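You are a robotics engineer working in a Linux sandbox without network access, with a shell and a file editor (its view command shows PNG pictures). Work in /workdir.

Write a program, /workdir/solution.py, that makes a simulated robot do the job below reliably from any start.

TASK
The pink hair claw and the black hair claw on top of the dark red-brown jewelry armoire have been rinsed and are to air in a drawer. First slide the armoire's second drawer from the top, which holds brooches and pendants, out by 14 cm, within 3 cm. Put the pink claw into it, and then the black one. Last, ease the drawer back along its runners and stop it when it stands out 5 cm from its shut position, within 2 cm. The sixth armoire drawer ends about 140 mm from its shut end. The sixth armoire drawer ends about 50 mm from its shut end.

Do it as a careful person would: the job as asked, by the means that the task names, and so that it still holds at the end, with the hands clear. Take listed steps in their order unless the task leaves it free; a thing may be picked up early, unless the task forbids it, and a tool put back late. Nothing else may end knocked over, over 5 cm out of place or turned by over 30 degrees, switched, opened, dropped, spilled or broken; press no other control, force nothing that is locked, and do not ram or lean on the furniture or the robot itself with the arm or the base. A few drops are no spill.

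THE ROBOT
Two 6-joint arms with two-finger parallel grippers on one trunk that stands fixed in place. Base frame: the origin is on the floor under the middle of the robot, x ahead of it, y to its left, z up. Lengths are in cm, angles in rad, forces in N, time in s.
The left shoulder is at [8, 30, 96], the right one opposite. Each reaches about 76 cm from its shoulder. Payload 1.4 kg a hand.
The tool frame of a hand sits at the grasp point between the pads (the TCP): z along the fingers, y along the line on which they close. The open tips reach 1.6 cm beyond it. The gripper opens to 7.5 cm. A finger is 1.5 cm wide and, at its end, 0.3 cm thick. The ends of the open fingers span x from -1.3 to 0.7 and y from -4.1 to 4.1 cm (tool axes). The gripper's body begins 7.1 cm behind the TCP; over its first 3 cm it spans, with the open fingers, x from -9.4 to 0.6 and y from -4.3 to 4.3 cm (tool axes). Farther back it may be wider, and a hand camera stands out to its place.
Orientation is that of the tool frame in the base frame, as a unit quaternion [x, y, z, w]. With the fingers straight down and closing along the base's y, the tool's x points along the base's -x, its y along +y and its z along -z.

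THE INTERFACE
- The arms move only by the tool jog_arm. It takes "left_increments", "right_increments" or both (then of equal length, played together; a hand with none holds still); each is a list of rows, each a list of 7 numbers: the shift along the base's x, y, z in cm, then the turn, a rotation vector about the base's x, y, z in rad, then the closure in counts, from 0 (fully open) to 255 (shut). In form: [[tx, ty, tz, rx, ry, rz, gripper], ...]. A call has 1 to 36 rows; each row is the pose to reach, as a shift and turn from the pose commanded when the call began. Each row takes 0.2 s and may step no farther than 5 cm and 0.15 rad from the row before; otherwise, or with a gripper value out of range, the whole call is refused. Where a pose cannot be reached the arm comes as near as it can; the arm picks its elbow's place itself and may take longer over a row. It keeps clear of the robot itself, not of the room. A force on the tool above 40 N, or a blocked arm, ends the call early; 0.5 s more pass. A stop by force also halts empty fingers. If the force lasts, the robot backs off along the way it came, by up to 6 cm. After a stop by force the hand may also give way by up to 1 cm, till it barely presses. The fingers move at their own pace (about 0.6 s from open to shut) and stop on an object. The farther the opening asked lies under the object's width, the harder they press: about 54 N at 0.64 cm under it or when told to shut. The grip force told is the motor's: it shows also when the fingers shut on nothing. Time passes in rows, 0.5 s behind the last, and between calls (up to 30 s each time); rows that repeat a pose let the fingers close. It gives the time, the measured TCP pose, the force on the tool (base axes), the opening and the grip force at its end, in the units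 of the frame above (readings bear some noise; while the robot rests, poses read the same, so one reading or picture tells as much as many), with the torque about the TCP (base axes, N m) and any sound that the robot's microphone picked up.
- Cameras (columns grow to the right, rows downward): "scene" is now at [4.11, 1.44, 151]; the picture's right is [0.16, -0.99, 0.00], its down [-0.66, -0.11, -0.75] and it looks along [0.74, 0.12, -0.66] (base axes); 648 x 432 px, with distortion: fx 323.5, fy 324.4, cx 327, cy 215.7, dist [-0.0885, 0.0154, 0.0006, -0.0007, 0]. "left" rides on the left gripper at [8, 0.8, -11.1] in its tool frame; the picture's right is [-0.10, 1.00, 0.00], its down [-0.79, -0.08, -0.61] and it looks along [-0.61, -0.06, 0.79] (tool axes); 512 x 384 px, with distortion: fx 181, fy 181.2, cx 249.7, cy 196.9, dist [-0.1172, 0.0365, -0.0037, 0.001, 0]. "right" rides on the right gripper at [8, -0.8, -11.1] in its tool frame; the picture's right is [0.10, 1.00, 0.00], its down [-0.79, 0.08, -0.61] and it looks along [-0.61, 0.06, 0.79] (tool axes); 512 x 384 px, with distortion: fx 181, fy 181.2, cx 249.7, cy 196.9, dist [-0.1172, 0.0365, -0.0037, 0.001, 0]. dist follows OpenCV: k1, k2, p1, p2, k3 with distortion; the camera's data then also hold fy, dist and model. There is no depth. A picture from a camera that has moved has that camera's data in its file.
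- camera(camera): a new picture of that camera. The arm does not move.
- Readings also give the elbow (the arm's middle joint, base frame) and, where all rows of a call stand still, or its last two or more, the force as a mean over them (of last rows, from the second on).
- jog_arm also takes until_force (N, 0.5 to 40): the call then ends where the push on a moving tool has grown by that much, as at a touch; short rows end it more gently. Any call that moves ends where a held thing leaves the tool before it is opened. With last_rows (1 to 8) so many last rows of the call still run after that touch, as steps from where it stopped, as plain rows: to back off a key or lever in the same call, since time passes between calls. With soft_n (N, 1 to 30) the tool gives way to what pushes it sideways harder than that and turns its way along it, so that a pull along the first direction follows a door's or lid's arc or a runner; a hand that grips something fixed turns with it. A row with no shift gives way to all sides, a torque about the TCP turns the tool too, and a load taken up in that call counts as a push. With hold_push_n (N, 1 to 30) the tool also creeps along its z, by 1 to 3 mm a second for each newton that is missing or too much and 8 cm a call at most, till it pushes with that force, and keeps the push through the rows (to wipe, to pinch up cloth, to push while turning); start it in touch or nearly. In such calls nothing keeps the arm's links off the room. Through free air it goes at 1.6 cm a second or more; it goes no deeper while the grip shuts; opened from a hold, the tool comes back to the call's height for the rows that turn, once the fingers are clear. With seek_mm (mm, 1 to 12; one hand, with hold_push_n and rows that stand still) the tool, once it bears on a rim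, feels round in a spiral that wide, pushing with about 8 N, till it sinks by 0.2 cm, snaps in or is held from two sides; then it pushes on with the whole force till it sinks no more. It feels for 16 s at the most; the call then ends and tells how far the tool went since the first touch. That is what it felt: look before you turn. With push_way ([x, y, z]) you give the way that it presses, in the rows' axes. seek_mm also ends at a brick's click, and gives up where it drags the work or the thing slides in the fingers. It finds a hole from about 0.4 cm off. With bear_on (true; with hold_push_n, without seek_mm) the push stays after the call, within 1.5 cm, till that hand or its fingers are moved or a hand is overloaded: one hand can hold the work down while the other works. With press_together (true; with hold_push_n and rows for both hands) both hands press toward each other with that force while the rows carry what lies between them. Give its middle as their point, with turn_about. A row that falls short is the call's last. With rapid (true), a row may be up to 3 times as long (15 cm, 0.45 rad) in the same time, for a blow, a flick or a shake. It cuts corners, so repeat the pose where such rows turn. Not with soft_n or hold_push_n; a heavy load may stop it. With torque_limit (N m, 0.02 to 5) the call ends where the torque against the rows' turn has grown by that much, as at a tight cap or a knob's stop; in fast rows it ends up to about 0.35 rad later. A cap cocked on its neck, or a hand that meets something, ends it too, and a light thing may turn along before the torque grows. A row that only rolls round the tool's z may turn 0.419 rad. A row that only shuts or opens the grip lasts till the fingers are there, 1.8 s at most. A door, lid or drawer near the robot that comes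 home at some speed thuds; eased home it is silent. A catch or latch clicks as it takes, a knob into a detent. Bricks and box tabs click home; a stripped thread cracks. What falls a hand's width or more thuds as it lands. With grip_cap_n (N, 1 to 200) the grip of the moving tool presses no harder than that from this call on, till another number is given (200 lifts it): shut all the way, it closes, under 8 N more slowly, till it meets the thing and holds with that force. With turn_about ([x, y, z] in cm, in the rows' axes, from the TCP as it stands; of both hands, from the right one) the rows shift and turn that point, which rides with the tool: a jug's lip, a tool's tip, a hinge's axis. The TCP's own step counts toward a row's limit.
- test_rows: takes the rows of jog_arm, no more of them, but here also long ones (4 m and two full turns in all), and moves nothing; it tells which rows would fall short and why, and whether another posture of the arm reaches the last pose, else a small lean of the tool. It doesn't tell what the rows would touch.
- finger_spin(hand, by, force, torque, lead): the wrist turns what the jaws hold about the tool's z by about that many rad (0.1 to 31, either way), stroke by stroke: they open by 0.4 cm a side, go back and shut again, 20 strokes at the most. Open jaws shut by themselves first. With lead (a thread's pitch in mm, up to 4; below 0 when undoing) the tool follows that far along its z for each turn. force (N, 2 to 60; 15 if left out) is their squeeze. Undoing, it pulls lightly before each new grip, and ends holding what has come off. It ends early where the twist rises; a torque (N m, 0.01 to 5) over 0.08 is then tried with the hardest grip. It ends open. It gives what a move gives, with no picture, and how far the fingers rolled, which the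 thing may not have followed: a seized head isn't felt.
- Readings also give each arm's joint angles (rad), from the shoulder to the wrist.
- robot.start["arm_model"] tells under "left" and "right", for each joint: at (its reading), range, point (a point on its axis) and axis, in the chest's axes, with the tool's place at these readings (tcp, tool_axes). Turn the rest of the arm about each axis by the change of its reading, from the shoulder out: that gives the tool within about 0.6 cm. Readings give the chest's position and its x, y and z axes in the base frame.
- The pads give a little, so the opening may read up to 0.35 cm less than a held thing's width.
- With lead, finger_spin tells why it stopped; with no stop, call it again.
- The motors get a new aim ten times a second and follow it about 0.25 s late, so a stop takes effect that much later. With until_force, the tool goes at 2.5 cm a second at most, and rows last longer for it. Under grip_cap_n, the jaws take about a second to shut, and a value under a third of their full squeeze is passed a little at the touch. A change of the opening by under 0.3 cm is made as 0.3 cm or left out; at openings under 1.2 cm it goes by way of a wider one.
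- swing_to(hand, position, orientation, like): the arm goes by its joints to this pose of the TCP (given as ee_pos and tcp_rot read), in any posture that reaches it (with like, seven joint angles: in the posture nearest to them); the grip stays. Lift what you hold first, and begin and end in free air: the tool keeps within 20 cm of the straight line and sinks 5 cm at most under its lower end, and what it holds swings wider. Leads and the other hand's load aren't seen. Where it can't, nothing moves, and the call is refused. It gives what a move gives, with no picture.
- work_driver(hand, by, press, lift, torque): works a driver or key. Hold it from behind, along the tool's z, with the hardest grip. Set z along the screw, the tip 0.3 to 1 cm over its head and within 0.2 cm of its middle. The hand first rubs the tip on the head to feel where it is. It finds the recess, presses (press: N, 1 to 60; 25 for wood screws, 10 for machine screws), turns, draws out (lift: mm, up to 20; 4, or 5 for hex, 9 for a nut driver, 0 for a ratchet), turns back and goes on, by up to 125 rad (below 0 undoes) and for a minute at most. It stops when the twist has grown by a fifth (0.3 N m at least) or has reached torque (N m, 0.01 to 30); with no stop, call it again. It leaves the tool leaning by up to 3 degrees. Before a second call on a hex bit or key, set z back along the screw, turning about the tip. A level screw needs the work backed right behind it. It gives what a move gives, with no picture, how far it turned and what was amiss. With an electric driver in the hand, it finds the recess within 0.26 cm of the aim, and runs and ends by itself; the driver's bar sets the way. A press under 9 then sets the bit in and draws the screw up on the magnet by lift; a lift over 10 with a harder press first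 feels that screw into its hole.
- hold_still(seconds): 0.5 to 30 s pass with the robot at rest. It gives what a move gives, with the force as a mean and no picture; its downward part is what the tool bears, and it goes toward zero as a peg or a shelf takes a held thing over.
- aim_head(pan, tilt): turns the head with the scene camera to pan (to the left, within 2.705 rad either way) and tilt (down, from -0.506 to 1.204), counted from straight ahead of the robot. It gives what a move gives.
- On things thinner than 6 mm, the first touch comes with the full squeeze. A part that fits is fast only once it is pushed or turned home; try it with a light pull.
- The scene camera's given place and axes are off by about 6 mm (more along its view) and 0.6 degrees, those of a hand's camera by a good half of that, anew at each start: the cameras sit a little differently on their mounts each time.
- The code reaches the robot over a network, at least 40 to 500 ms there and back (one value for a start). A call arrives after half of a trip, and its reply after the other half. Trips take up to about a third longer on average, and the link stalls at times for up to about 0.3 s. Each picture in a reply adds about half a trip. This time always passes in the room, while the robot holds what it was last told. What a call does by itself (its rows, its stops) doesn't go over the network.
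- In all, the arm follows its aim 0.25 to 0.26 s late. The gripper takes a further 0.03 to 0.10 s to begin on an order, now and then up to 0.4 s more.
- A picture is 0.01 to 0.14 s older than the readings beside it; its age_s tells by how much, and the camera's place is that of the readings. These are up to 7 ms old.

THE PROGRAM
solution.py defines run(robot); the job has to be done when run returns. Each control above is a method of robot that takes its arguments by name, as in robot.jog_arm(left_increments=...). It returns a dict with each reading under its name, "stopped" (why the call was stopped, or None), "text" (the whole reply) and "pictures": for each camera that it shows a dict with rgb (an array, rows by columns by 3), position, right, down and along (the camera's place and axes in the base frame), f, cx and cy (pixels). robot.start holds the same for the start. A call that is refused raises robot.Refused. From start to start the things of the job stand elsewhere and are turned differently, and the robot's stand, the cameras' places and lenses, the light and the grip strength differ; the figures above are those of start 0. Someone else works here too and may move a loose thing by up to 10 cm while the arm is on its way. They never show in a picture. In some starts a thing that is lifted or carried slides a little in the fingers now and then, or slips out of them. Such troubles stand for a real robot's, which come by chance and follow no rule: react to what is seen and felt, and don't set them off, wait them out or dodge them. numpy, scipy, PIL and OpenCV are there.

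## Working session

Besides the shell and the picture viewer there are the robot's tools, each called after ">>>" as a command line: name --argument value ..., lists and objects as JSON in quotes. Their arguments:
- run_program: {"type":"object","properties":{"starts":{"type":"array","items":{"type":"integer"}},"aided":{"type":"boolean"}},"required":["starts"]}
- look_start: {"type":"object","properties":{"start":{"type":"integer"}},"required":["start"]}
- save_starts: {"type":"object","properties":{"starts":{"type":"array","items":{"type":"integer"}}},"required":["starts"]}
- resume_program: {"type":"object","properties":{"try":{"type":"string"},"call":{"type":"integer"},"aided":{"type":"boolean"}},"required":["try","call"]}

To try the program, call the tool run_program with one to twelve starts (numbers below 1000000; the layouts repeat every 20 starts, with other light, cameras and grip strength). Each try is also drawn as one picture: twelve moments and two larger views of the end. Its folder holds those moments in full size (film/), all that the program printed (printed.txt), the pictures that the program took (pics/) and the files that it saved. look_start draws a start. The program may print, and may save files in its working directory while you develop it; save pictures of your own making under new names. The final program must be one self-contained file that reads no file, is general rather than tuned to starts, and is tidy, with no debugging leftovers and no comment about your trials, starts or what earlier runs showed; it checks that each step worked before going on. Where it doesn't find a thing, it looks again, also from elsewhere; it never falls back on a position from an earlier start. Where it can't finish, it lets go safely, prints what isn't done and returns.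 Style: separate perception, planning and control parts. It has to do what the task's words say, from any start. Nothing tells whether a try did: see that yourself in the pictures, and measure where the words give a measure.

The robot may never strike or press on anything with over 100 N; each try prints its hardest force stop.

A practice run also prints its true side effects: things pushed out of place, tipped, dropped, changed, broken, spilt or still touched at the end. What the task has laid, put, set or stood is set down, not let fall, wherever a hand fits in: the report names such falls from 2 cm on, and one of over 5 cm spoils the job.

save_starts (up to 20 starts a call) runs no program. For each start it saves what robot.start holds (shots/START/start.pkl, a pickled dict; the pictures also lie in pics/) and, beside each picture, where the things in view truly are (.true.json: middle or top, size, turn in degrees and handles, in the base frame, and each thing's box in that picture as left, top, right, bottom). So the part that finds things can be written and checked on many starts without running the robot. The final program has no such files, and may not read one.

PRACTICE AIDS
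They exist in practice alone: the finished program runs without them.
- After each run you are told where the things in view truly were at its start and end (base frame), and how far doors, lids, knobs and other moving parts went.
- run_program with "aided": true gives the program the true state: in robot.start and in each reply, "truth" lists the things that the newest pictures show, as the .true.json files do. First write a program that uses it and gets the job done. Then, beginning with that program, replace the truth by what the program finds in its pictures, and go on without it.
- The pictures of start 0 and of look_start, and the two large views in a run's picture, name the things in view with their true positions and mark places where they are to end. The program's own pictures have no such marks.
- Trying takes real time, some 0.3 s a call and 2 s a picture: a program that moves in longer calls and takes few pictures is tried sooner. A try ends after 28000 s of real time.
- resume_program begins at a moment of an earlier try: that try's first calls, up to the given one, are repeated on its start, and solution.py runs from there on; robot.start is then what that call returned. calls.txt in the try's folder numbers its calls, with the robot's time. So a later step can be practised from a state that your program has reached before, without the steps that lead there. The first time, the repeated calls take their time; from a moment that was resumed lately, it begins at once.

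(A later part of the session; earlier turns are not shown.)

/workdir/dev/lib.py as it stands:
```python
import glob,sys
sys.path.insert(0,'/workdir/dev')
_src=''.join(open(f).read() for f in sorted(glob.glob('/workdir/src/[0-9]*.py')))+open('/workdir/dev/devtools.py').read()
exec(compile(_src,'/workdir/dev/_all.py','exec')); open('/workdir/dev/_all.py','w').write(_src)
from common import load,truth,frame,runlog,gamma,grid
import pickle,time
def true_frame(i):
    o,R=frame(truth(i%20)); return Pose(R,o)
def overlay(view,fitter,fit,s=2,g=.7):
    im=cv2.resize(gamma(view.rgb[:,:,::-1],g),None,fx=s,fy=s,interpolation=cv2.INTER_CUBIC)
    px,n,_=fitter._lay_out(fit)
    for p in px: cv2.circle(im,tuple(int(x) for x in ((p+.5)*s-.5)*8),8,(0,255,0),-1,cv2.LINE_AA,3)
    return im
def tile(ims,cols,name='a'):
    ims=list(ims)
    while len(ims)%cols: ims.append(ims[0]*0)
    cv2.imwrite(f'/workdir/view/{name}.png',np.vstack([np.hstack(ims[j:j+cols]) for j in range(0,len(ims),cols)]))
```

View /workdir/runs/026_start1609/film.png

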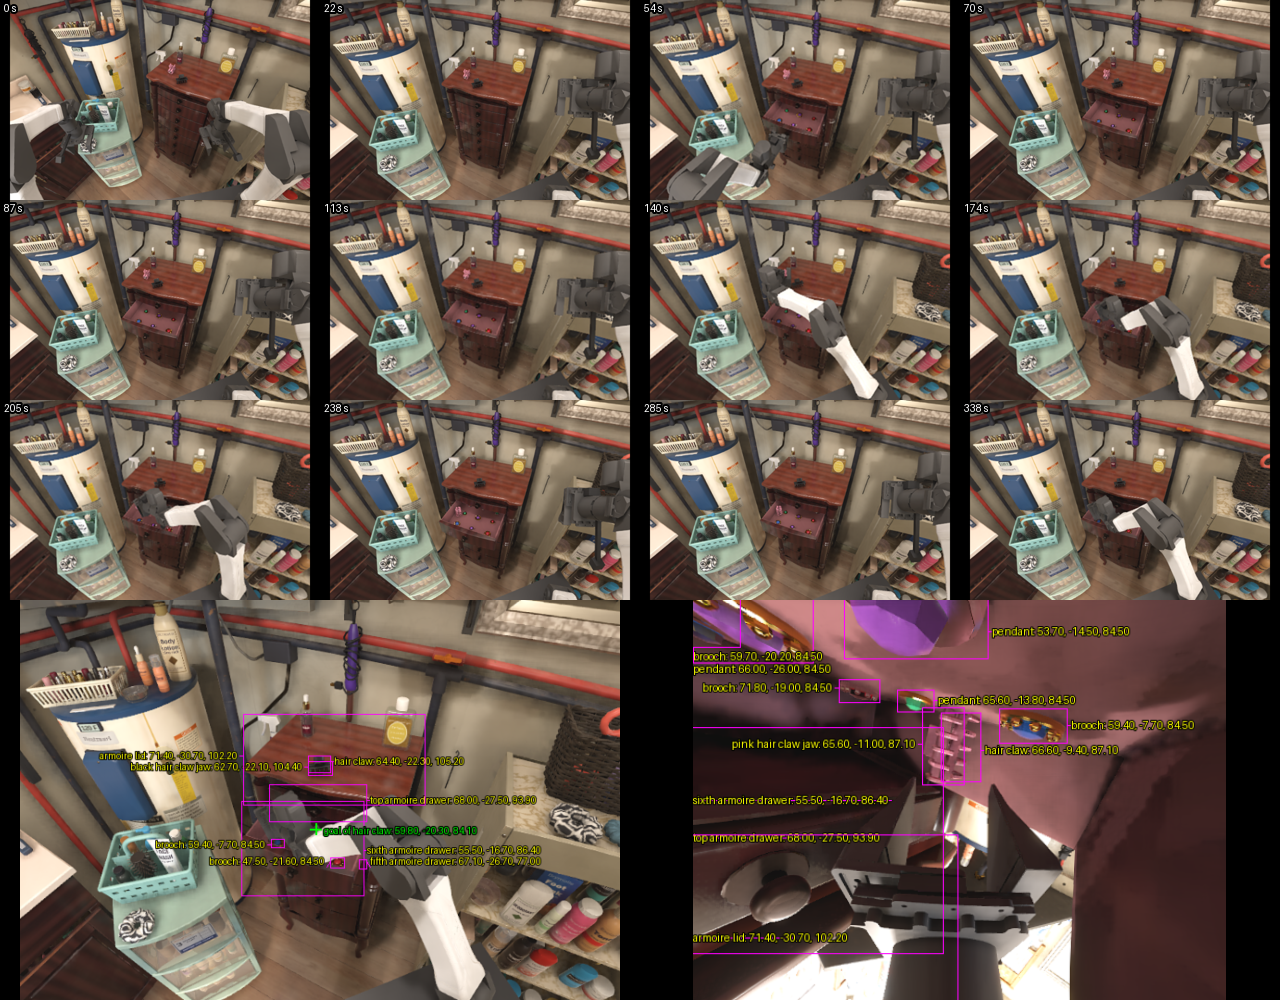

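```bash
cd /workdir/dev; cat n.sh; export OMP_NUM_THREADS=1 OPENBLAS_NUM_THREADS=1; python3 sum.py 026; ./n.sh 026_start1609 24 120 1 | cut -c1-250
```

```text
#!/bin/bash
# compact notes: n.sh RUNDIR [from-call] [to-call] [j]
awk -v a=${2:-0} -v b=${3:-9999} -v j=${4:-0} '{n=substr($1,2)+0; if(n>=a&&n<=b&&(j||$2!="jog"||/stopped|heard|reach/)&&!($2=="route"&&$5>1.5)) print}' /workdir/runs/$1/notes.txt | sed -e 's/ dq .*//' -e 's/array(//g' -e 's/  */ /g' -e 's/tcp moved/d/' | cut -c1-200
026_start1609 knobs 1 takes 3 touch 7 refused 6 reach 0 45:grip3.2 78:rel z89.8>87.1 41:MOVED[-8. -2.]
026_start1629 knobs 2 takes 3 touch 2 refused 0 reach 0 57:grip3.2 66:rel z87.5>86.6 84:grip6.0 92:rel z87.3>86.2 36:MOVED[-10.  -3.] 57:MOVED[-9. -2.] 84:MOVED[-8. -1.]
026_start1644 knobs 2 takes 2 touch 3 refused 0 reach 0 39:grip1.3 39:thud 47:rel z86.6>86.2 64:grip6.0 71:rel z87.0>86.2
026_start1657 knobs 2 takes 2 touch 0 refused 0 reach 0 37:grip6.0 45:rel z86.8>86.3 62:grip6.0 73:rel z87.9>86.7
[24] scene 0.89 387 opening 15.47 0.13
[24] rests [('right', 8.7, 0.86), (' side', 6.6, 0.64), (' down', 6.6, 0.74)]
[24] rests [('right', 1.0, 0.11), (' side', -0.0, -0.0), (' down', 0.9, 0.11)]
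[24] found pink [([-13.3, -11.7, 103.1]), 3.3, 'upright', 0.86, 1.0), ([-26.2, -13.4, 103.1]), 3.54, 'upright', 0.11, 1.0)]
[24] rests [('right', 9.3, 0.77), (' side', 8.0, 0.72), (' down', 7.1, 0.69)]
[24] rests [('right', 0.4, 0.06), (' side', 0.7, 0.1), (' down', 0.5, 0.08)]
[24] found black [([ -7. , -2.2, 103.1]), 2.6, 'upright', 0.77, 1.0), ([-33.3, -16.3, 103.1]), 6.62, 'on its side', 0.1, 0.73)]
[24] option 1 True 3.10 r c13.7 r0.6 s0.09 p88 az-172 y-0 at[-11.7 -11.5 104.2] r c9.7 r1.1 s0.81 p56 az-103 y-11 at[ 2.7 6. 87.6]
[25] jog r 2 [0. 0. 0.] -> [ 10.94 36.86 117.18] F [1. 0. 1.] gap 7.51 0.10 
[26] jog r 20 [43.81 24.85 -8.01] -> [ -6.14 -10.25 109.6 ] F [-12. -7. -3.] gap 7.51 0.10 
[27] hand right 0.82 122 d [ 0.06 -0.42 -0.32 0.22 0.14 0.25] opening 15.47
[27] refined [-0.21 0.01 0.17] 0.93 -0.01 1.00
[28] jog r 20 [-44.01 -24.99 7.95] -> [ 10.36 36.78 117.51] F [-0. -0. 2.] gap 7.51 0.10 
[29] scene 0.89 386 opening 15.49 0.13
[29] rests [('right', 8.7, 0.88), (' side', 6.6, 0.64), (' down', 6.6, 0.75)]
[29] rests [('right', 1.3, 0.15), (' side', 0.3, 0.03), (' down', 1.2, 0.15)]
[29] found pink [([-13.3, -11.7, 103.1]), 3.32, 'upright', 0.88, 1.0), ([-26.3, -13.4, 103.1]), 3.54, 'upright', 0.15, 1.0)]
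[29] rests [('right', 9.4, 0.77), (' side', 8.0, 0.72), (' down', 7.2, 0.63)]
[29] rests [('right', 0.6, 0.08), (' side', 0.9, 0.13), (' down', 0.7, 0.1)]
[29] found black [([ -7. , -2.3, 103.1]), 2.6, 'upright', 0.77, 1.0), ([-33.3, -16.3, 103.1]), 6.62, 'on its side', 0.13, 0.75)]
[29] option 1 True 3.10 r c14.2 r0.6 s0.06 p86 az-172 y1 at[-11.7 -11.5 104.3] r c7.1 r0.6 s0.84 p72 az-118 y-10 at[ 1.4 -9. 86.7]
[30] jog r 2 [0. 0. 0.] -> [ 10.37 36.79 117.47] F [0. 0. 1.] gap 7.51 0.10 
[31] jog r 20 [43.4 25. -8.09] -> [ -5.7 -10.27 109.06] F [-6. -4. -1.] gap 7.51 0.10 
[32] hand right 0.94 96 d [-0.08 -0.09 0.02 -0.01 0.19 -0.15] opening 15.49
[32] refined [-0.06 0.04 0.07] 2.77 0.01 1.00
[32] take r c13.5 r0.6 s0.09 p88 az-172 y-0 at[-11.7 -11.5 104.2]
[33] jog r 3 [ 0.39 0.08 -1.83] -> [ -6.05 -10.79 107.91] F [2. 1. 2.] gap 7.51 0.00 
[34] hand right 0.94 78 d [ 0.01 -0.11 0.08 0.06 0.07 0.45] opening 15.49
[34] refined [-0.13 -0.03 -0.13] -2.31 -0.59 1.00
[35] jog r 9 [ 2.52 -1.84 -2.41] -> [ -6.42 -11.03 106.83] F [10. 5. 2.] gap 7.51 0.00 stopped in row 4 (right hand): the force on the tool changed by as much as was asked; the commanded pose now lies
[36] jog r 7 [ 2.14 -1.69 -1.25] -> [ -8.82 -11.02 106.71] F [-8. -3. -1.] gap 7.51 0.20 
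[37] jog r 3 [ 0.25 -0.09 -0.92] -> [ -8.95 -11.14 105.97] F [-4. -1. 1.] gap 7.51 0.10 
[38] jog r 3 [ 0.11 -0.1 -0.33] -> [ -9.21 -11.1 105.81] F [6. 4. 3.] gap 7.51 0.20 
[39] hand right 0.92 98 d [ 0.82 0.2 -0.21 -0.52 0.09 -1.38] opening 15.49
[39] refined [-0.04 -0.11 -0. ] -1.65 -0.67 1.00
[40] jog r 9 [ 2.87 -1.72 -1.4 ] -> [ -8.61 -10.96 104.9 ] F [5. 2. 1.] gap 7.51 0.10 stopped in row 3 (right hand): the force on the tool changed by as much as was asked; the commanded pose now lies 
[41] jog r 8 [ 2.66 -1.62 -0.69] -> [-11.37 -11.3 105.24] F [-8. -3. -1.] gap 7.51 0.00 
[42] jog r 3 [ 0.31 -0.05 -0.85] -> [-11.68 -11.48 104.59] F [-3. -0. -0.] gap 7.51 0.00 
[43] jog r 3 [ 0.03 0.01 -0.33] -> [-11.69 -11.5 104.45] F [-2. -1. 2.] gap 7.51 0.00 
[44] hand right 0.83 54 d [ 0.05 0.18 0.18 1.08 0.17 -0.58] opening 15.49
[45] jog r 6 [0. 0. 0.] -> [-11.75 -11.54 104.22] F [-3. -1. -0.] gap 3.17 16.10 
[45] put r c7.2 r0.7 s0.86 p71 az-118 y-10 at[ 1.4 -9. 86.7]
[46] jog r 6 [-0.03 -0.01 3. ] -> [-11.72 -11.42 107.25] F [8. 3. 3.] gap 3.17 15.70 
[46] route right room 0.32 [0.32 0.66]
[47] jog r 31 [-15.11 7.65 -11.69] -> [ 3.77 -7.73 95.6 ] F [1. 1. 2.] gap 3.17 15.70 
[48] hand right 0.77 231 d [ 0.24 -0.25 0.06 0.09 0.57 0.09] opening 15.52
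[49] jog r 10 [ 1.25 -0.72 -4.42] -> [ 2.58 -8.15 91.1 ] F [-0. 1. 2.] gap 3.17 15.90 
[50] hand fit refused 0.00 0
[51] jog r 10 [ 1.47 -0.2 -4.38] -> [ 2.07 -8.54 89.58] F [2. 1. 0.] gap 3.17 16.00 stopped in row 7 (right hand): the force on the tool changed by as much as was asked; the commanded pose now lies on
[52] jog r 7 [ 0.83 -0.15 -2.88] -> [ 1.61 -8.79 89.24] F [-11. -3. 16.] gap 3.17 16.20 
[53] jog r 5 [ 0.23 -0.02 -2.02] -> [ 1.09 -9.19 89.1 ] F [-17. -4. 24.] gap 3.17 15.70 
[54] jog r 5 [-0.23 0.02 2.02] -> [ 1.07 -9.16 89.46] F [-3. -0. 13.] gap 3.17 15.70 
[55] jog r 10 [-3.18 0.64 6.2 ] -> [ 4.04 -7.27 92.05] F [ 6. 2. -3.] gap 3.17 16.30 
[55] route right room 0.58 [0.58 0.66]
[56] jog r 8 [0.37 0.07 3.63] -> [ 3.93 -7.54 95.76] F [ 4. 1. -1.] gap 3.17 16.70 
[57] hand right 0.73 228 d [ 0.11 0.11 -0.06 0.31 -0.56 -0.19] opening 15.29
[58] jog r 11 [ 1.67 -0.35 -4.49] -> [ 2.73 -8.29 92.17] F [-3. -0. 2.] gap 3.17 16.30 
[59] jog r 3 [ 0.07 -0.08 -0.78] -> [ 2.61 -8.37 91.4 ] F [-1. -0. 3.] gap 3.17 16.10 
[60] hand fit refused 0.00 0
[61] jog r 11 [ 1.32 -0.39 -4.69] -> [ 2.08 -8.64 89.91] F [2. 0. 1.] gap 3.17 16.00 stopped in row 8 (right hand): the force on the tool changed by as much as was asked; the commanded pose now lies o
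[62] jog r 8 [ 0.74 -0.23 -3.2 ] -> [ 1.79 -8.98 89.36] F [-11. -3. 14.] gap 3.17 16.10 
[63] jog r 5 [ 0.24 -0.23 -2.13] -> [ 1.09 -9.15 89.18] F [-15. -3. 23.] gap 3.17 15.90 
[64] jog r 5 [-0.24 0.23 2.13] -> [ 1.05 -9.15 89.6 ] F [-3. -1. 12.] gap 3.17 16.30 
[65] jog r 9 [-3.15 0.69 6.07] -> [ 3.72 -7.23 91.91] F [ 1. -2. -2.] gap 3.17 16.10 
[65] route right room 0.66 [0.85 0.66]
[66] jog r 6 [0.17 0.32 3.78] -> [ 3.73 -7.24 95.43] F [ 5. -1. -2.] gap 3.17 15.90 
[67] hand right 0.74 226 d [-0.16 0.06 -0.15 -0.28 -0.16 -0.47] opening 15.66
[68] jog r 10 [ 1.49 0.16 -4.06] -> [ 3.26 -8.14 91.95] F [-6. -2. 1.] gap 3.17 15.90 
[69] jog r 3 [ 0.48 -0.28 -0.6 ] -> [ 2.97 -8.32 91.37] F [-7. -3. 2.] gap 3.17 15.50 
[70] jog r 3 [ 0.2 -0.23 -0.14] -> [ 2.68 -8.24 91.31] F [-4. -0. 1.] gap 3.17 16.10 
[71] hand fit refused 0.00 0
[72] jog r 11 [ 1.5 -0.33 -4.6 ] -> [ 1.56 -9.33 89.85] F [1. 2. 0.] gap 3.17 15.90 stopped in row 10 (right hand): the force on the tool changed by as much as was asked; the commanded pose now lies o
[73] jog r 8 [-0.1 -0.39 -3.15] -> [ 1.52 -9.34 89.52] F [-8. -0. 13.] gap 3.17 15.60 
[74] jog r 5 [-0.1 -0.29 -2.26] -> [ 1.47 -9.35 89.15] F [-13. -2. 21.] gap 3.17 16.00 
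[75] jog r 5 [0.1 0.29 2.26] -> [ 1.39 -9.33 89.43] F [-7. -1. 13.] gap 3.17 15.50 
[76] jog r 9 [-3.06 0.3 6.23] -> [ 3.57 -7.31 92.26] F [ 6. 1. -2.] gap 3.17 15.90 
[76] RETRY ~~~~~~~~^^^^^^^^^^^^^^^^^
[77] jog r 12 [ 0.06 0.02 -5.96] -> [ 3.23 -7.52 89.57] F [-1. -1. 9.] gap 3.17 16.20 
[78] jog r 2 [0. 0. 0.] -> [ 2.59 -7.28 89.71] F [-1. -2. 7.] gap 4.64 0.00 
[79] jog r 9 [-5.47 -1.82 1.68] -> [ 4.63 -2.42 90.12] F [ 9. 1. -2.] gap 4.63 0.10 
[79] route right room 0.00 [-1.63 6. ]
[80] jog r 22 [-30.48 -25.72 27.17] -> [ 12.28 38.06 115.72] F [ 2. 1. -3.] gap 4.66 0.00 
[81] scene 0.91 374 opening 17.03 0.14
[81] rests [('right', 1.2, 0.15), (' side', 0.3, 0.03), (' down', 1.0, 0.13)]
[81] found pink [([-26. , -13.4, 103.1]), 3.54, 'upright', 0.15, 1.0)]
[81] rests [('right', 9.3, 0.77), (' side', 8.8, 0.78), (' down', 7.5, 0.66)]
[81] rests [('right', 0.3, 0.04), (' side', 0.6, 0.09), (' down', 0.4, 0.06)]
[81] found black [([ -7.7, -1. , 103.1]), 2.13, 'upright', 0.77, 1.0), ([-33.3, -16.3, 103.1]), 6.6, 'on its side', 0.09, 0.71)]
[81] look r c2.7 r3.4 s0.12 p24 az-108 y24 at[ 4.5 0.4 104.8]
[82] jog r 15 [30.37 22.21 -9.97] -> [ 4.34 0.59 105.24] F [-7. -1. -4.] gap 4.66 0.00 
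[83] hand right 0.76 497 d [ 0.09 0.69 0.84 -1.77 -2.51 -0.79] opening 17.13
[83] rests [('right', 10.9, 0.92), (' side', 9.8, 0.83), (' down', 8.2, 0.9), ('s end', 8.4, 0.96), ('aning', 7.5, 0.74)]
[83] found pink [([ -0.9, -12.7, 84.1]), 3.52, 'upright', 0.92, 1.0)]
[83] option 1 True 3.10 r c35.4 r0.2 s0.86 p72 az-128 y-4 at[ 0.9 -10.3 85.7] r c2.4 r1.5 s0.88 p52 az-99 y-7 at[ 4.5 6. 87.7]
[84] jog r 2 [0. 0. 0.] -> [ 4.4 1.24 106.04] F [-6. -1. -3.] gap 5.96 0.00 
[84] route right room 0.01 [4.15 0.19]
[85] jog r 18 [ 7.56 6.74 -9.76] -> [ 2.86 -9.1 97.54] F [0. 0. 2.] gap 5.96 0.00 
[86] hand right 0.78 230 d [ 0.17 -0.33 -0.33 0.14 -0.56 0.37] opening 17.25
[86] refined [0. 0. 0.] 0.00 0.00 0.00
[86] take r c35.3 r0.2 s0.85 p72 az-128 y-4 at[ 0.9 -10.3 85.7]
[86] route right room 0.01 [0.01 0.19]
[87] jog r 3 [-0.14 -0.65 -2.79] -> [ 2.45 -9.05 94.92] F [ 1. -1. 2.] gap 5.96 0.10 
[88] hand fit refused 0.00 0
[88] refined [0. 0. 0.] 0.00 0.00 0.00
[89] jog r 11 [ 0.97 -0.03 -5.25] -> [ 2.12 -9.05 89.29] F [-6. -2. 7.] gap 5.96 0.00 
[90] jog r 3 [0.56 0.14 0.3 ] -> [ 1.95 -9.57 89.54] F [-5. -2. 9.] gap 5.96 0.10 
[91] hand fit refused 0.00 0
[91] refined [0. 0. 0.] 0.00 0.00 0.00
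[92] jog r 9 [ 1.32 -0.14 -3.78] -> [ 1.43 -10.45 90.17] F [2. 1. 1.] gap 5.96 0.10 stopped in row 6 (right hand): the force on the tool changed by as much as was asked; the commanded pose now lies on
[93] jog r 10 [ 0.35 -0.47 -4.42] -> [ 1.21 -10.68 89.74] F [-14. -4. 18.] gap 5.96 0.10 
[94] jog r 6 [ 0.03 -0.4 -3.19] -> [ 0.1 -10.85 89.68] F [-16. -5. 29.] gap 5.96 0.00 
[95] jog r 6 [-0.03 0.4 3.19] -> [ 0.12 -10.81 90.26] F [-4. -2. 15.] gap 5.96 0.20 
[96] jog r 2 [0. 0. 0.] -> [ 0.12 -10.81 90.27] F [-4. -2. 17.] gap 5.96 0.10 
[97] jog r 7 [-1.29 0.04 4.67] -> [ 1.29 -9.73 90.32] F [ 5. 1. -3.] gap 5.96 0.00 
[97] route right room -0.02 [0.37 6. ]
[98] jog r 36 [-36.05 -30.28 24.04] -> [ 9.63 37.34 113.98] F [ 1. 2. -4.] gap 5.96 0.20 
[99] jog r 2 [-1.79 1.03 2.81] -> [ 11.55 37.7 116.95] F [ 1. 1. -3.] gap 5.96 0.00 
[100] scene 0.91 377 opening 16.32 0.14
[100] rests [('right', 1.2, 0.14), (' side', 0.2, 0.02), (' down', 1.2, 0.15)]
[100] found pink [([-26.6, -13.5, 103.1]), 3.49, 'upright', 0.14, 1.0)]
[100] rests [('right', 9.3, 0.77), (' side', 8.8, 0.78), (' down', 7.3, 0.65)]
[100] rests [('right', 0.4, 0.07), (' side', 0.7, 0.11), (' down', 0.6, 0.08)]
[100] found black [([ -7.6, -1.1, 103.1]), 2.13, 'upright', 0.77, 1.0), ([-33.5, -16.4, 103.1]), 6.63, 'on its side', 0.11, 0.71)]
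[100] look r c3.1 r3.4 s0.12 p25 az-107 y25 at[ 3.9 0.4 105.3]
[101] jog r 15 [ 30.15 23.26 -11.36] -> [ 3.99 0.58 105.69] F [-0. -1. 0.] gap 5.96 0.00 
[102] hand right 0.78 503 d [-0.19 0.23 0.24 -0.11 0.27 -0.11] opening 16.27
[102] rests [('right', 10.9, 0.94), (' side', 9.6, 0.83), (' down', 8.7, 0.9), ('s end', 8.3, 0.94), ('aning', 7.6, 0.76)]
[102] found pink [([ -1.8, -12.6, 84.1]), 3.54, 'upright', 0.94, 1.0)]
[102] option 1 True 3.10 r c63.2 r0.2 s0.85 p73 az-130 y-11 at[ 0.1 -10.1 86.1] r c3.6 r1.2 s0.37 p52 az173 y-7 at[ 3.5 5.1 88.2]
[103] jog r 2 [0. 0. 0.] -> [ 3.87 0.79 105.91] F [-3. -1. -2.] gap 5.96 0.00 
[103] route right room -0.09 [ 3.8 -0.15]
[104] jog r 19 [ 6.86 7.05 -9.44] -> [ 2.79 -9.75 97.78] F [0. 0. 4.] gap 5.96 0.10 
[105] hand right 0.75 225 d [ 0.45 0.04 -0.29 0.04 -0.36 0.8 ] opening 16.15
[105] refined [0. 0. 0.] 0.00 0.00 0.00
[105] take r c62.9 r0.2 s0.86 p73 az-130 y-11 at[ 0.1 -10.1 86.1]
[105] route right room 0.00 [-0.25 -0.14]
[106] jog r 5 [ 0.02 -0.58 -2.93] -> [ 2.32 -9.7 96.65] F [ 2. -0. 5.] gap 5.96 0.20 
[107] hand right 0.78 227 d [-0.2 -0.05 0.14 0.04 0.85 0.05] opening 16.29
[107] refined [0. 0. 0.] 0.00 0.00 0.00
[108] jog r 14 [ 0.63 -0.5 -6.91] -> [ 1.66 -9.09 88.79] F [-7. -4. 7.] gap 5.96 0.00 
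[109] jog r 4 [0.55 0.24 0.89] -> [ 1.49 -9.16 88.88] F [-5. -1. 8.] gap 5.96 0.10 
[110] jog r 4 [0.41 0.28 0.82] -> [ 1.3 -9.94 89.98] F [-7. -2. 8.] gap 5.96 0.00 
[111] hand fit refused 0.00 0
[111] refined [0. 0. 0.] 0.00 0.00 0.00
[112] jog r 9 [ 1.06 -0.63 -3.93] -> [ 0.93 -10.31 90.29] F [2. 1. 3.] gap 5.96 0.10 stopped in row 6 (right hand): the force on the tool changed by as much as was asked; the commanded pose now lies o
[113] jog r 10 [ 0.54 -0.67 -4.24] -> [ 0.55 -10.67 90.02] F [-13. -2. 17.] gap 5.96 0.10 
[114] jog r 6 [ 0.02 -0.56 -3.18] -> [ -0.34 -10.82 89.75] F [-20. -4. 26.] gap 5.94 0.10 
[115] jog r 6 [-0.02 0.56 3.18] -> [ -0.27 -10.81 90.06] F [-4. 0. 15.] gap 5.92 0.00 
[116] jog r 2 [0. 0. 0.] -> [ -0.27 -10.81 90.07] F [-5. -1. 15.] gap 5.92 0.00 
[117] jog r 8 [-1.61 0.67 5.1 ] -> [ 1.04 -9.75 90.52] F [ 6. 2. -3.] gap 5.96 0.10 
[117] route right room -1.34 [-0.11 6. ]
[117] route right room -1.34 [-0.11 6. ]
```

```bash
cd /workdir/dev; ./n.sh 026_start1629 24 95 1 | grep -v rests | cut -c1-200; grep -h -m2 "commanded pose now" ../runs/026_start1609/notes.txt
```

```text
[24] scene 0.88 430 opening 15.57 0.11
[24] found pink [([-13.3, -11.7, 103.1]), 3.25, 'upright', 0.86, 1.0), ([-26.5, -13.4, 103.1]), 3.52, 'upright', 0.19, 1.0)]
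[24] found black [([ -6.9, -2.2, 103.1]), 2.6, 'upright', 0.82, 1.0), ([-32.8, -16.5, 103.1]), 0.55, 'upright', 0.32, 0.68)]
[24] option 1 True 3.10 r c13.4 r0.6 s0.09 p87 az-171 y0 at[-11.6 -11.4 104.2] r c9.5 r1.2 s0.85 p55 az-103 y-10 at[ 2.9 6. 87.7]
[25] jog r 2 [0. 0. 0.] -> [ 11.06 37.35 117.1 ] F [0. 0. 1.] gap 7.50 0.20 
[26] jog r 20 [44.27 25.04 -7.67] -> [ -6.21 -10.28 109.87] F [-7. -4. -2.] gap 7.50 0.00 
[27] hand right 0.81 80 d [ 0.33 -0.26 -0.19 0.06 0.1 0.28] opening 15.57
[27] refined [-0.13 0.14 0.16] 5.80 0.23 1.00
[27] take r c14.2 r0.5 s0.09 p87 az-171 y0 at[-11.7 -11.3 104.2]
[28] jog r 3 [ 0.15 -0.28 -2.21] -> [ -6.16 -10.73 108. ] F [-1. 0. 0.] gap 7.50 0.00 
[29] hand right 0.91 77 d [ 0.07 -0.07 -0.07 0.05 -0.04 -0.25] opening 15.57
[29] refined [-0.09 0.08 -0.11] -0.34 -0.58 1.00
[30] jog r 9 [ 2.43 -2. -2.25] -> [ -7.2 -10.72 106.3 ] F [6. 2. 1.] gap 7.50 0.00 stopped in row 5 (right hand): the force on the tool changed by as much as was asked; the commanded pose now lies on 
[31] jog r 6 [ 1.65 -1.21 -0.62] -> [ -8.84 -10.72 106.83] F [-3. -1. -1.] gap 7.50 0.10 
[32] jog r 3 [ 0.33 -0.09 -0.94] -> [ -9.21 -10.86 106.25] F [-5. -2. 1.] gap 7.50 0.00 
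[33] jog r 3 [ 0.04 0.02 -0.47] -> [ -9.23 -10.91 106.07] F [2. 2. 2.] gap 7.50 0.00 
[34] jog r 3 [-0. -0.01 -0.33] -> [ -9.27 -10.96 105.99] F [-7. -4. 1.] gap 7.50 0.10 
[35] hand right 0.88 91 d [ 0.44 0.08 -0.14 -0.79 -0.02 -0.87] opening 15.57
[35] refined [-0.07 -0.03 -0.03] 0.10 -0.67 1.00
[36] jog r 8 [ 2.43 -1.63 -1.64] -> [-11.4 -11.35 105.92] F [-9. -3. 1.] gap 7.50 0.10 
[37] jog r 4 [ 0.17 -0.2 -1.41] -> [-11.58 -11.44 105.82] F [2. 2. 6.] gap 7.50 0.00 
[38] jog r 4 [-0.17 0.2 1.41] -> [-11.65 -11.47 105.96] F [4. 3. 5.] gap 7.50 0.00 
[39] jog r 2 [0. 0. 0.] -> [-11.65 -11.47 105.95] F [5. 3. 6.] gap 7.50 0.00 
[40] jog r 8 [-4.04 2.63 2.79] -> [ -7.26 -10.99 105.42] F [8. 4. 0.] gap 7.50 0.10 
[40] route right room 0.18 [0.18 6. ]
[41] jog r 21 [-45.89 -24.14 11.72] -> [ 10.52 37.97 117.78] F [2. 2. 4.] gap 7.50 0.00 
[42] scene 0.89 430 opening 15.56 0.11
[42] found pink [([-13.4, -11.7, 103.1]), 3.33, 'upright', 0.9, 1.0), ([-26.6, -13.5, 103.1]), 3.52, 'upright', 0.19, 1.0)]
[42] found black [([ -7.1, -1.5, 103.1]), 2.6, 'upright', 0.83, 1.0), ([-32.9, -16.6, 103.1]), 3.54, 'upright', 0.32, 0.65)]
[42] option 1 True 3.10 r c11.0 r0.6 s0.09 p86 az-170 y0 at[-11.4 -11.3 104.3] r c8.5 r1.3 s0.80 p56 az-105 y-11 at[ 2.8 6. 87.9]
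[43] jog r 2 [0. 0. 0.] -> [ 10.52 38.01 117.74] F [1. 0. 2.] gap 7.50 0.00 
[44] jog r 20 [44.26 25.04 -8.52] -> [ -5.35 -9.86 109.3 ] F [-7. -4. -1.] gap 7.50 0.10 
[45] hand right 0.63 101 d [ 0.28 -0.01 0.26 0.92 0.36 0.4 ] opening 15.56
[45] refined [0.16 0.14 0.28] 3.65 0.39 1.00
[45] take r c11.2 r0.6 s0.09 p84 az-168 y0 at[-11.4 -11.2 104.3]
[46] jog r 3 [ 0.44 -0.35 -2.5 ] -> [ -5.43 -10.15 107.35] F [-1. 1. 2.] gap 7.50 0.10 
[47] hand right 0.81 102 d [-0.2 0.06 -0.11 -0.24 0.12 -0.26] opening 15.56
[47] refined [-0.1 0.32 0.01] 0.07 -0.58 1.00
[48] jog r 9 [ 2.7 -1.74 -1.69] -> [ -6.19 -10.18 106.21] F [ 0. 0. -0.] gap 7.50 0.10 stopped in row 4 (right hand): the force on the tool changed by as much as was asked; the commanded pose now lies
[49] jog r 7 [ 2.22 -1.43 -0.65] -> [ -8.51 -10.54 106.15] F [-11. -4. -2.] gap 7.50 0.10 
[50] jog r 3 [ 0.22 -0.12 -0.5 ] -> [ -8.73 -10.58 105.78] F [-13. -5. -2.] gap 7.50 0.10 
[51] hand right 0.82 95 d [ 0.2 0.03 -0.24 -0.94 -0.22 -0.86] opening 15.56
[51] refined [-0.12 -0.11 -0.05] -0.91 -0.66 1.00
[52] jog r 8 [ 2.54 -1.46 -1.24] -> [-11.12 -11.52 105.24] F [-10. -3. -3.] gap 7.50 0.10 
[53] jog r 3 [-0.02 -0.35 -0.79] -> [-11.39 -11.42 105.15] F [-1. 1. 3.] gap 7.49 0.10 
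[54] jog r 3 [-0.13 -0.15 -0.71] -> [-11.48 -11.52 105.17] F [2. 1. 4.] gap 7.49 0.00 
[55] jog r 3 [-0.24 -0.16 -0.73] -> [-11.36 -11.43 104.99] F [-10. -3. 2.] gap 7.48 0.00 
[56] hand right 0.81 43 d [-0.16 0.02 0.04 -0.38 -0.01 0.24] opening 15.56
[57] jog r 6 [0. 0. 0.] -> [-11.84 -11.06 103.84] F [11. 4. 4.] gap 3.16 15.60 
[57] put r c9.2 r1.2 s0.85 p52 az-105 y-11 at[ 2.7 6.2 87.3]
[58] jog r 6 [-0.03 -0.01 3. ] -> [-11.75 -10.59 104.96] F [-7. -3. -1.] gap 3.16 16.60 
[58] route right room 0.22 [0.22 3.01]
[59] jog r 33 [-29. -5.87 -8.65] -> [ 4.84 12.74 95.75] F [3. 1. 0.] gap 3.16 15.90 
[60] hand right 0.80 244 d [ 0.67 0.23 0.21 -2.03 -0.57 0.22] opening 15.80
[61] jog r 12 [ 3.48 1.61 -4.38] -> [ 4.34 10.04 91.68] F [-3. -0. -0.] gap 3.16 15.70 
[62] jog r 3 [0.5 0.12 0.05] -> [ 3.97 9.5 91.81] F [-2. -1. 1.] gap 3.16 16.00 
[63] hand right 0.76 229 d [-0.46 -0.01 -0.05 0.57 -0.22 -0.01] opening 15.53
[64] jog r 12 [ 2.76 2.01 -4.58] -> [ 2.64 6.08 87.61] F [-1. -1. 2.] gap 3.16 16.30 
[65] jog r 3 [-0.12 -0. -0.28] -> [ 2.7 6.1 87.41] F [-2. -1. 2.] gap 3.16 16.20 
[66] jog r 2 [0. 0. 0.] -> [ 2.72 6.1 87.37] F [-3. -2. 1.] gap 4.56 0.10 
[67] jog r 14 [-6.25 -3.45 9.13] -> [ 4.99 12.53 95.84] F [3. 1. 0.] gap 4.56 0.00 
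[67] look r c4.4 r3.5 s0.13 p28 az-108 y27 at[ 3.7 1.5 106.4]
[68] jog r 19 [ 8. 7.39 10.49] -> [ 3.86 1.81 106.93] F [-4. -0. -2.] gap 4.56 0.10 
[69] hand right 0.85 506 d [ 0.22 0.25 -0.02 0.68 -0.27 1.33] opening 15.54
[69] found pink [([ 2.5, 4.9, 84.1]), 1.47, 'upright', 0.96, 1.0)]
[70] jog r 14 [-28.41 -22.44 10.51] -> [ 10.97 37.42 116.8 ] F [2. 2. 2.] gap 4.56 0.10 
[71] scene 0.88 431 opening 15.54 0.12
[71] found black [([ -8.3, -0.7, 103.1]), 2.58, 'upright', 0.8, 1.0), ([-32.9, -16.6, 103.1]), 3.54, 'upright', 0.31, 0.66)]
[71] option 0 False 6.00 r c2.1 r0.7 s0.12 p50 az-123 y-0 at[ -7.8 0. 105.2] r c3.8 r0.9 s0.48 p45 az-174 y15 at[ 2.9 -4.5 87.2]
[72] jog r 2 [0. 0. 0.] -> [ 10.97 37.44 116.76] F [0. 0. 2.] gap 7.46 0.00 
[73] jog r 14 [33.91 14.64 -5.62] -> [ -5.36 4.6 111.73] F [-11. -1. -8.] gap 7.46 0.00 
[74] hand right 0.88 267 d [ 0.29 -0.21 0.08 0.26 0.12 -0.12] opening 15.48
[74] refined [ 0.05 -0.14 -0.09] -5.95 0.65 1.00
[74] take r c2.1 r0.6 s0.12 p49 az-128 y0 at[ -7.8 -0.2 105.1]
[75] jog r 3 [ 0.27 0.82 -2.44] -> [ -4.77 3.26 108.39] F [ 3. -0. 1.] gap 7.46 0.20 
[76] hand right 0.81 278 d [-0.05 -0.06 -0.15 -0.05 -0.11 0.09] opening 15.67
[76] refined [-0.1 0.05 -0.02] -1.19 0.59 1.00
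[77] jog r 7 [ 2.36 0.11 -1.23] -> [ -6.17 1.86 107.79] F [-6. -0. -2.] gap 7.46 0.10 
[78] jog r 3 [ 0.37 0.01 -0.62] -> [ -6.49 1.55 107.25] F [-6. -1. -4.] gap 7.46 0.00 
[79] hand right 0.77 250 d [-0.01 0.04 0.04 -0.04 0.07 -0.25] opening 15.63
[79] refined [-0.03 0.04 -0.01] -1.16 0.60 1.00
[80] jog r 8 [ 2.21 0.36 -2.21] -> [ -8.2 -0.25 105.39] F [3. 0. 2.] gap 7.46 0.10 
[81] jog r 3 [-0.22 0.1 -0.22] -> [ -8.12 -0.29 104.89] F [10. 1. 5.] gap 7.46 0.00 
[82] jog r 3 [-0.19 0.03 0.18] -> [ -7.92 -0.25 104.89] F [4. 0. 1.] gap 7.46 0.10 
[83] hand right 0.78 240 d [ 0.12 -0.1 -0.08 0.12 -0.12 0.54] opening 15.54
[84] jog r 6 [0. 0. 0.] -> [ -7.69 -0.35 104.74] F [-11. -1. 0.] gap 5.97 15.40 
[84] put r c4.6 r0.8 s0.45 p43 az-174 y15 at[ 3. -4.8 86.8]
[85] jog r 6 [-0.04 -0. 2.97] -> [ -7.62 -0.24 108.14] F [-12. -2. -6.] gap 5.97 16.00 
[86] jog r 22 [ -8.47 11.43 -12.52] -> [ 6.37 -3.09 95.89] F [-7. -6. -1.] gap 5.97 15.50 
[87] hand right 0.84 352 d [-0.02 -0.12 0.11 0.04 0.21 -0.61] opening 15.48
[88] jog r 11 [ 1.68 -0.63 -4.73] -> [ 4.83 -4.08 91.56] F [-2. 1. 2.] gap 5.97 15.40 
[89] jog r 3 [-0.02 -0.21 -0.23] -> [ 4.75 -3.94 91.31] F [-0. -0. 2.] gap 5.97 15.60 
[90] hand right 0.87 307 d [ 0.1 -0.21 -0.14 0.05 -0.05 0.46] opening 15.48
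[91] jog r 10 [ 1.76 -0.75 -4.38] -> [ 2.8 -4.65 86.91] F [-1. 1. 2.] gap 5.97 15.70 
[92] jog r 2 [0. 0. 0.] -> [ 2.84 -4.68 86.75] F [-1. 1. 1.] gap 7.37 0.10 
[93] jog r 12 [-3.67 0.86 9.03] -> [ 6.13 -2.57 94.01] F [ 1. -0. -4.] gap 7.37 0.10 
[93] look r c3.6 r3.5 s0.12 p26 az-106 y26 at[ 3.5 0.9 105.8]
[94] jog r 10 [-0.28 -4.45 12.12] -> [ 3.47 0.84 107.26] F [2. 2. 2.] gap 7.37 0.00 
[95] hand right 0.83 468 d [-0.17 0.28 0.23 -0.48 0.03 0.08] opening 15.56
[95] found pink [([ 2.5, 4.8, 84.1]), 1.41, 'upright', 0.93, 1.0)]
[95] found black [([ 1.2, -4.4, 84.1]), 1.51, 'upright', 0.69, 1.0)]
[95] knob l c0.5 r1.2 s0.27 p81 az-180 y1 at[15.6 -0. 87.4]
[35]   jog r 9 [ 2.52 -1.84 -2.41] -> [ -6.42 -11.03 106.83] F [10.  5.  2.] gap 7.51 0.00 stopped in row 4 (right hand): the force on the tool changed by as much as was asked; the commanded pose now lies on the row's line, as far along as the tool got
[40]   jog r 9 [ 2.87 -1.72 -1.4 ] -> [ -8.61 -10.96 104.9 ] F [5. 2. 1.] gap 7.51 0.10 stopped in row 3 (right hand): the force on the tool changed by as much as was asked; the commanded pose now lies on the row's line, as far along as the tool got
```

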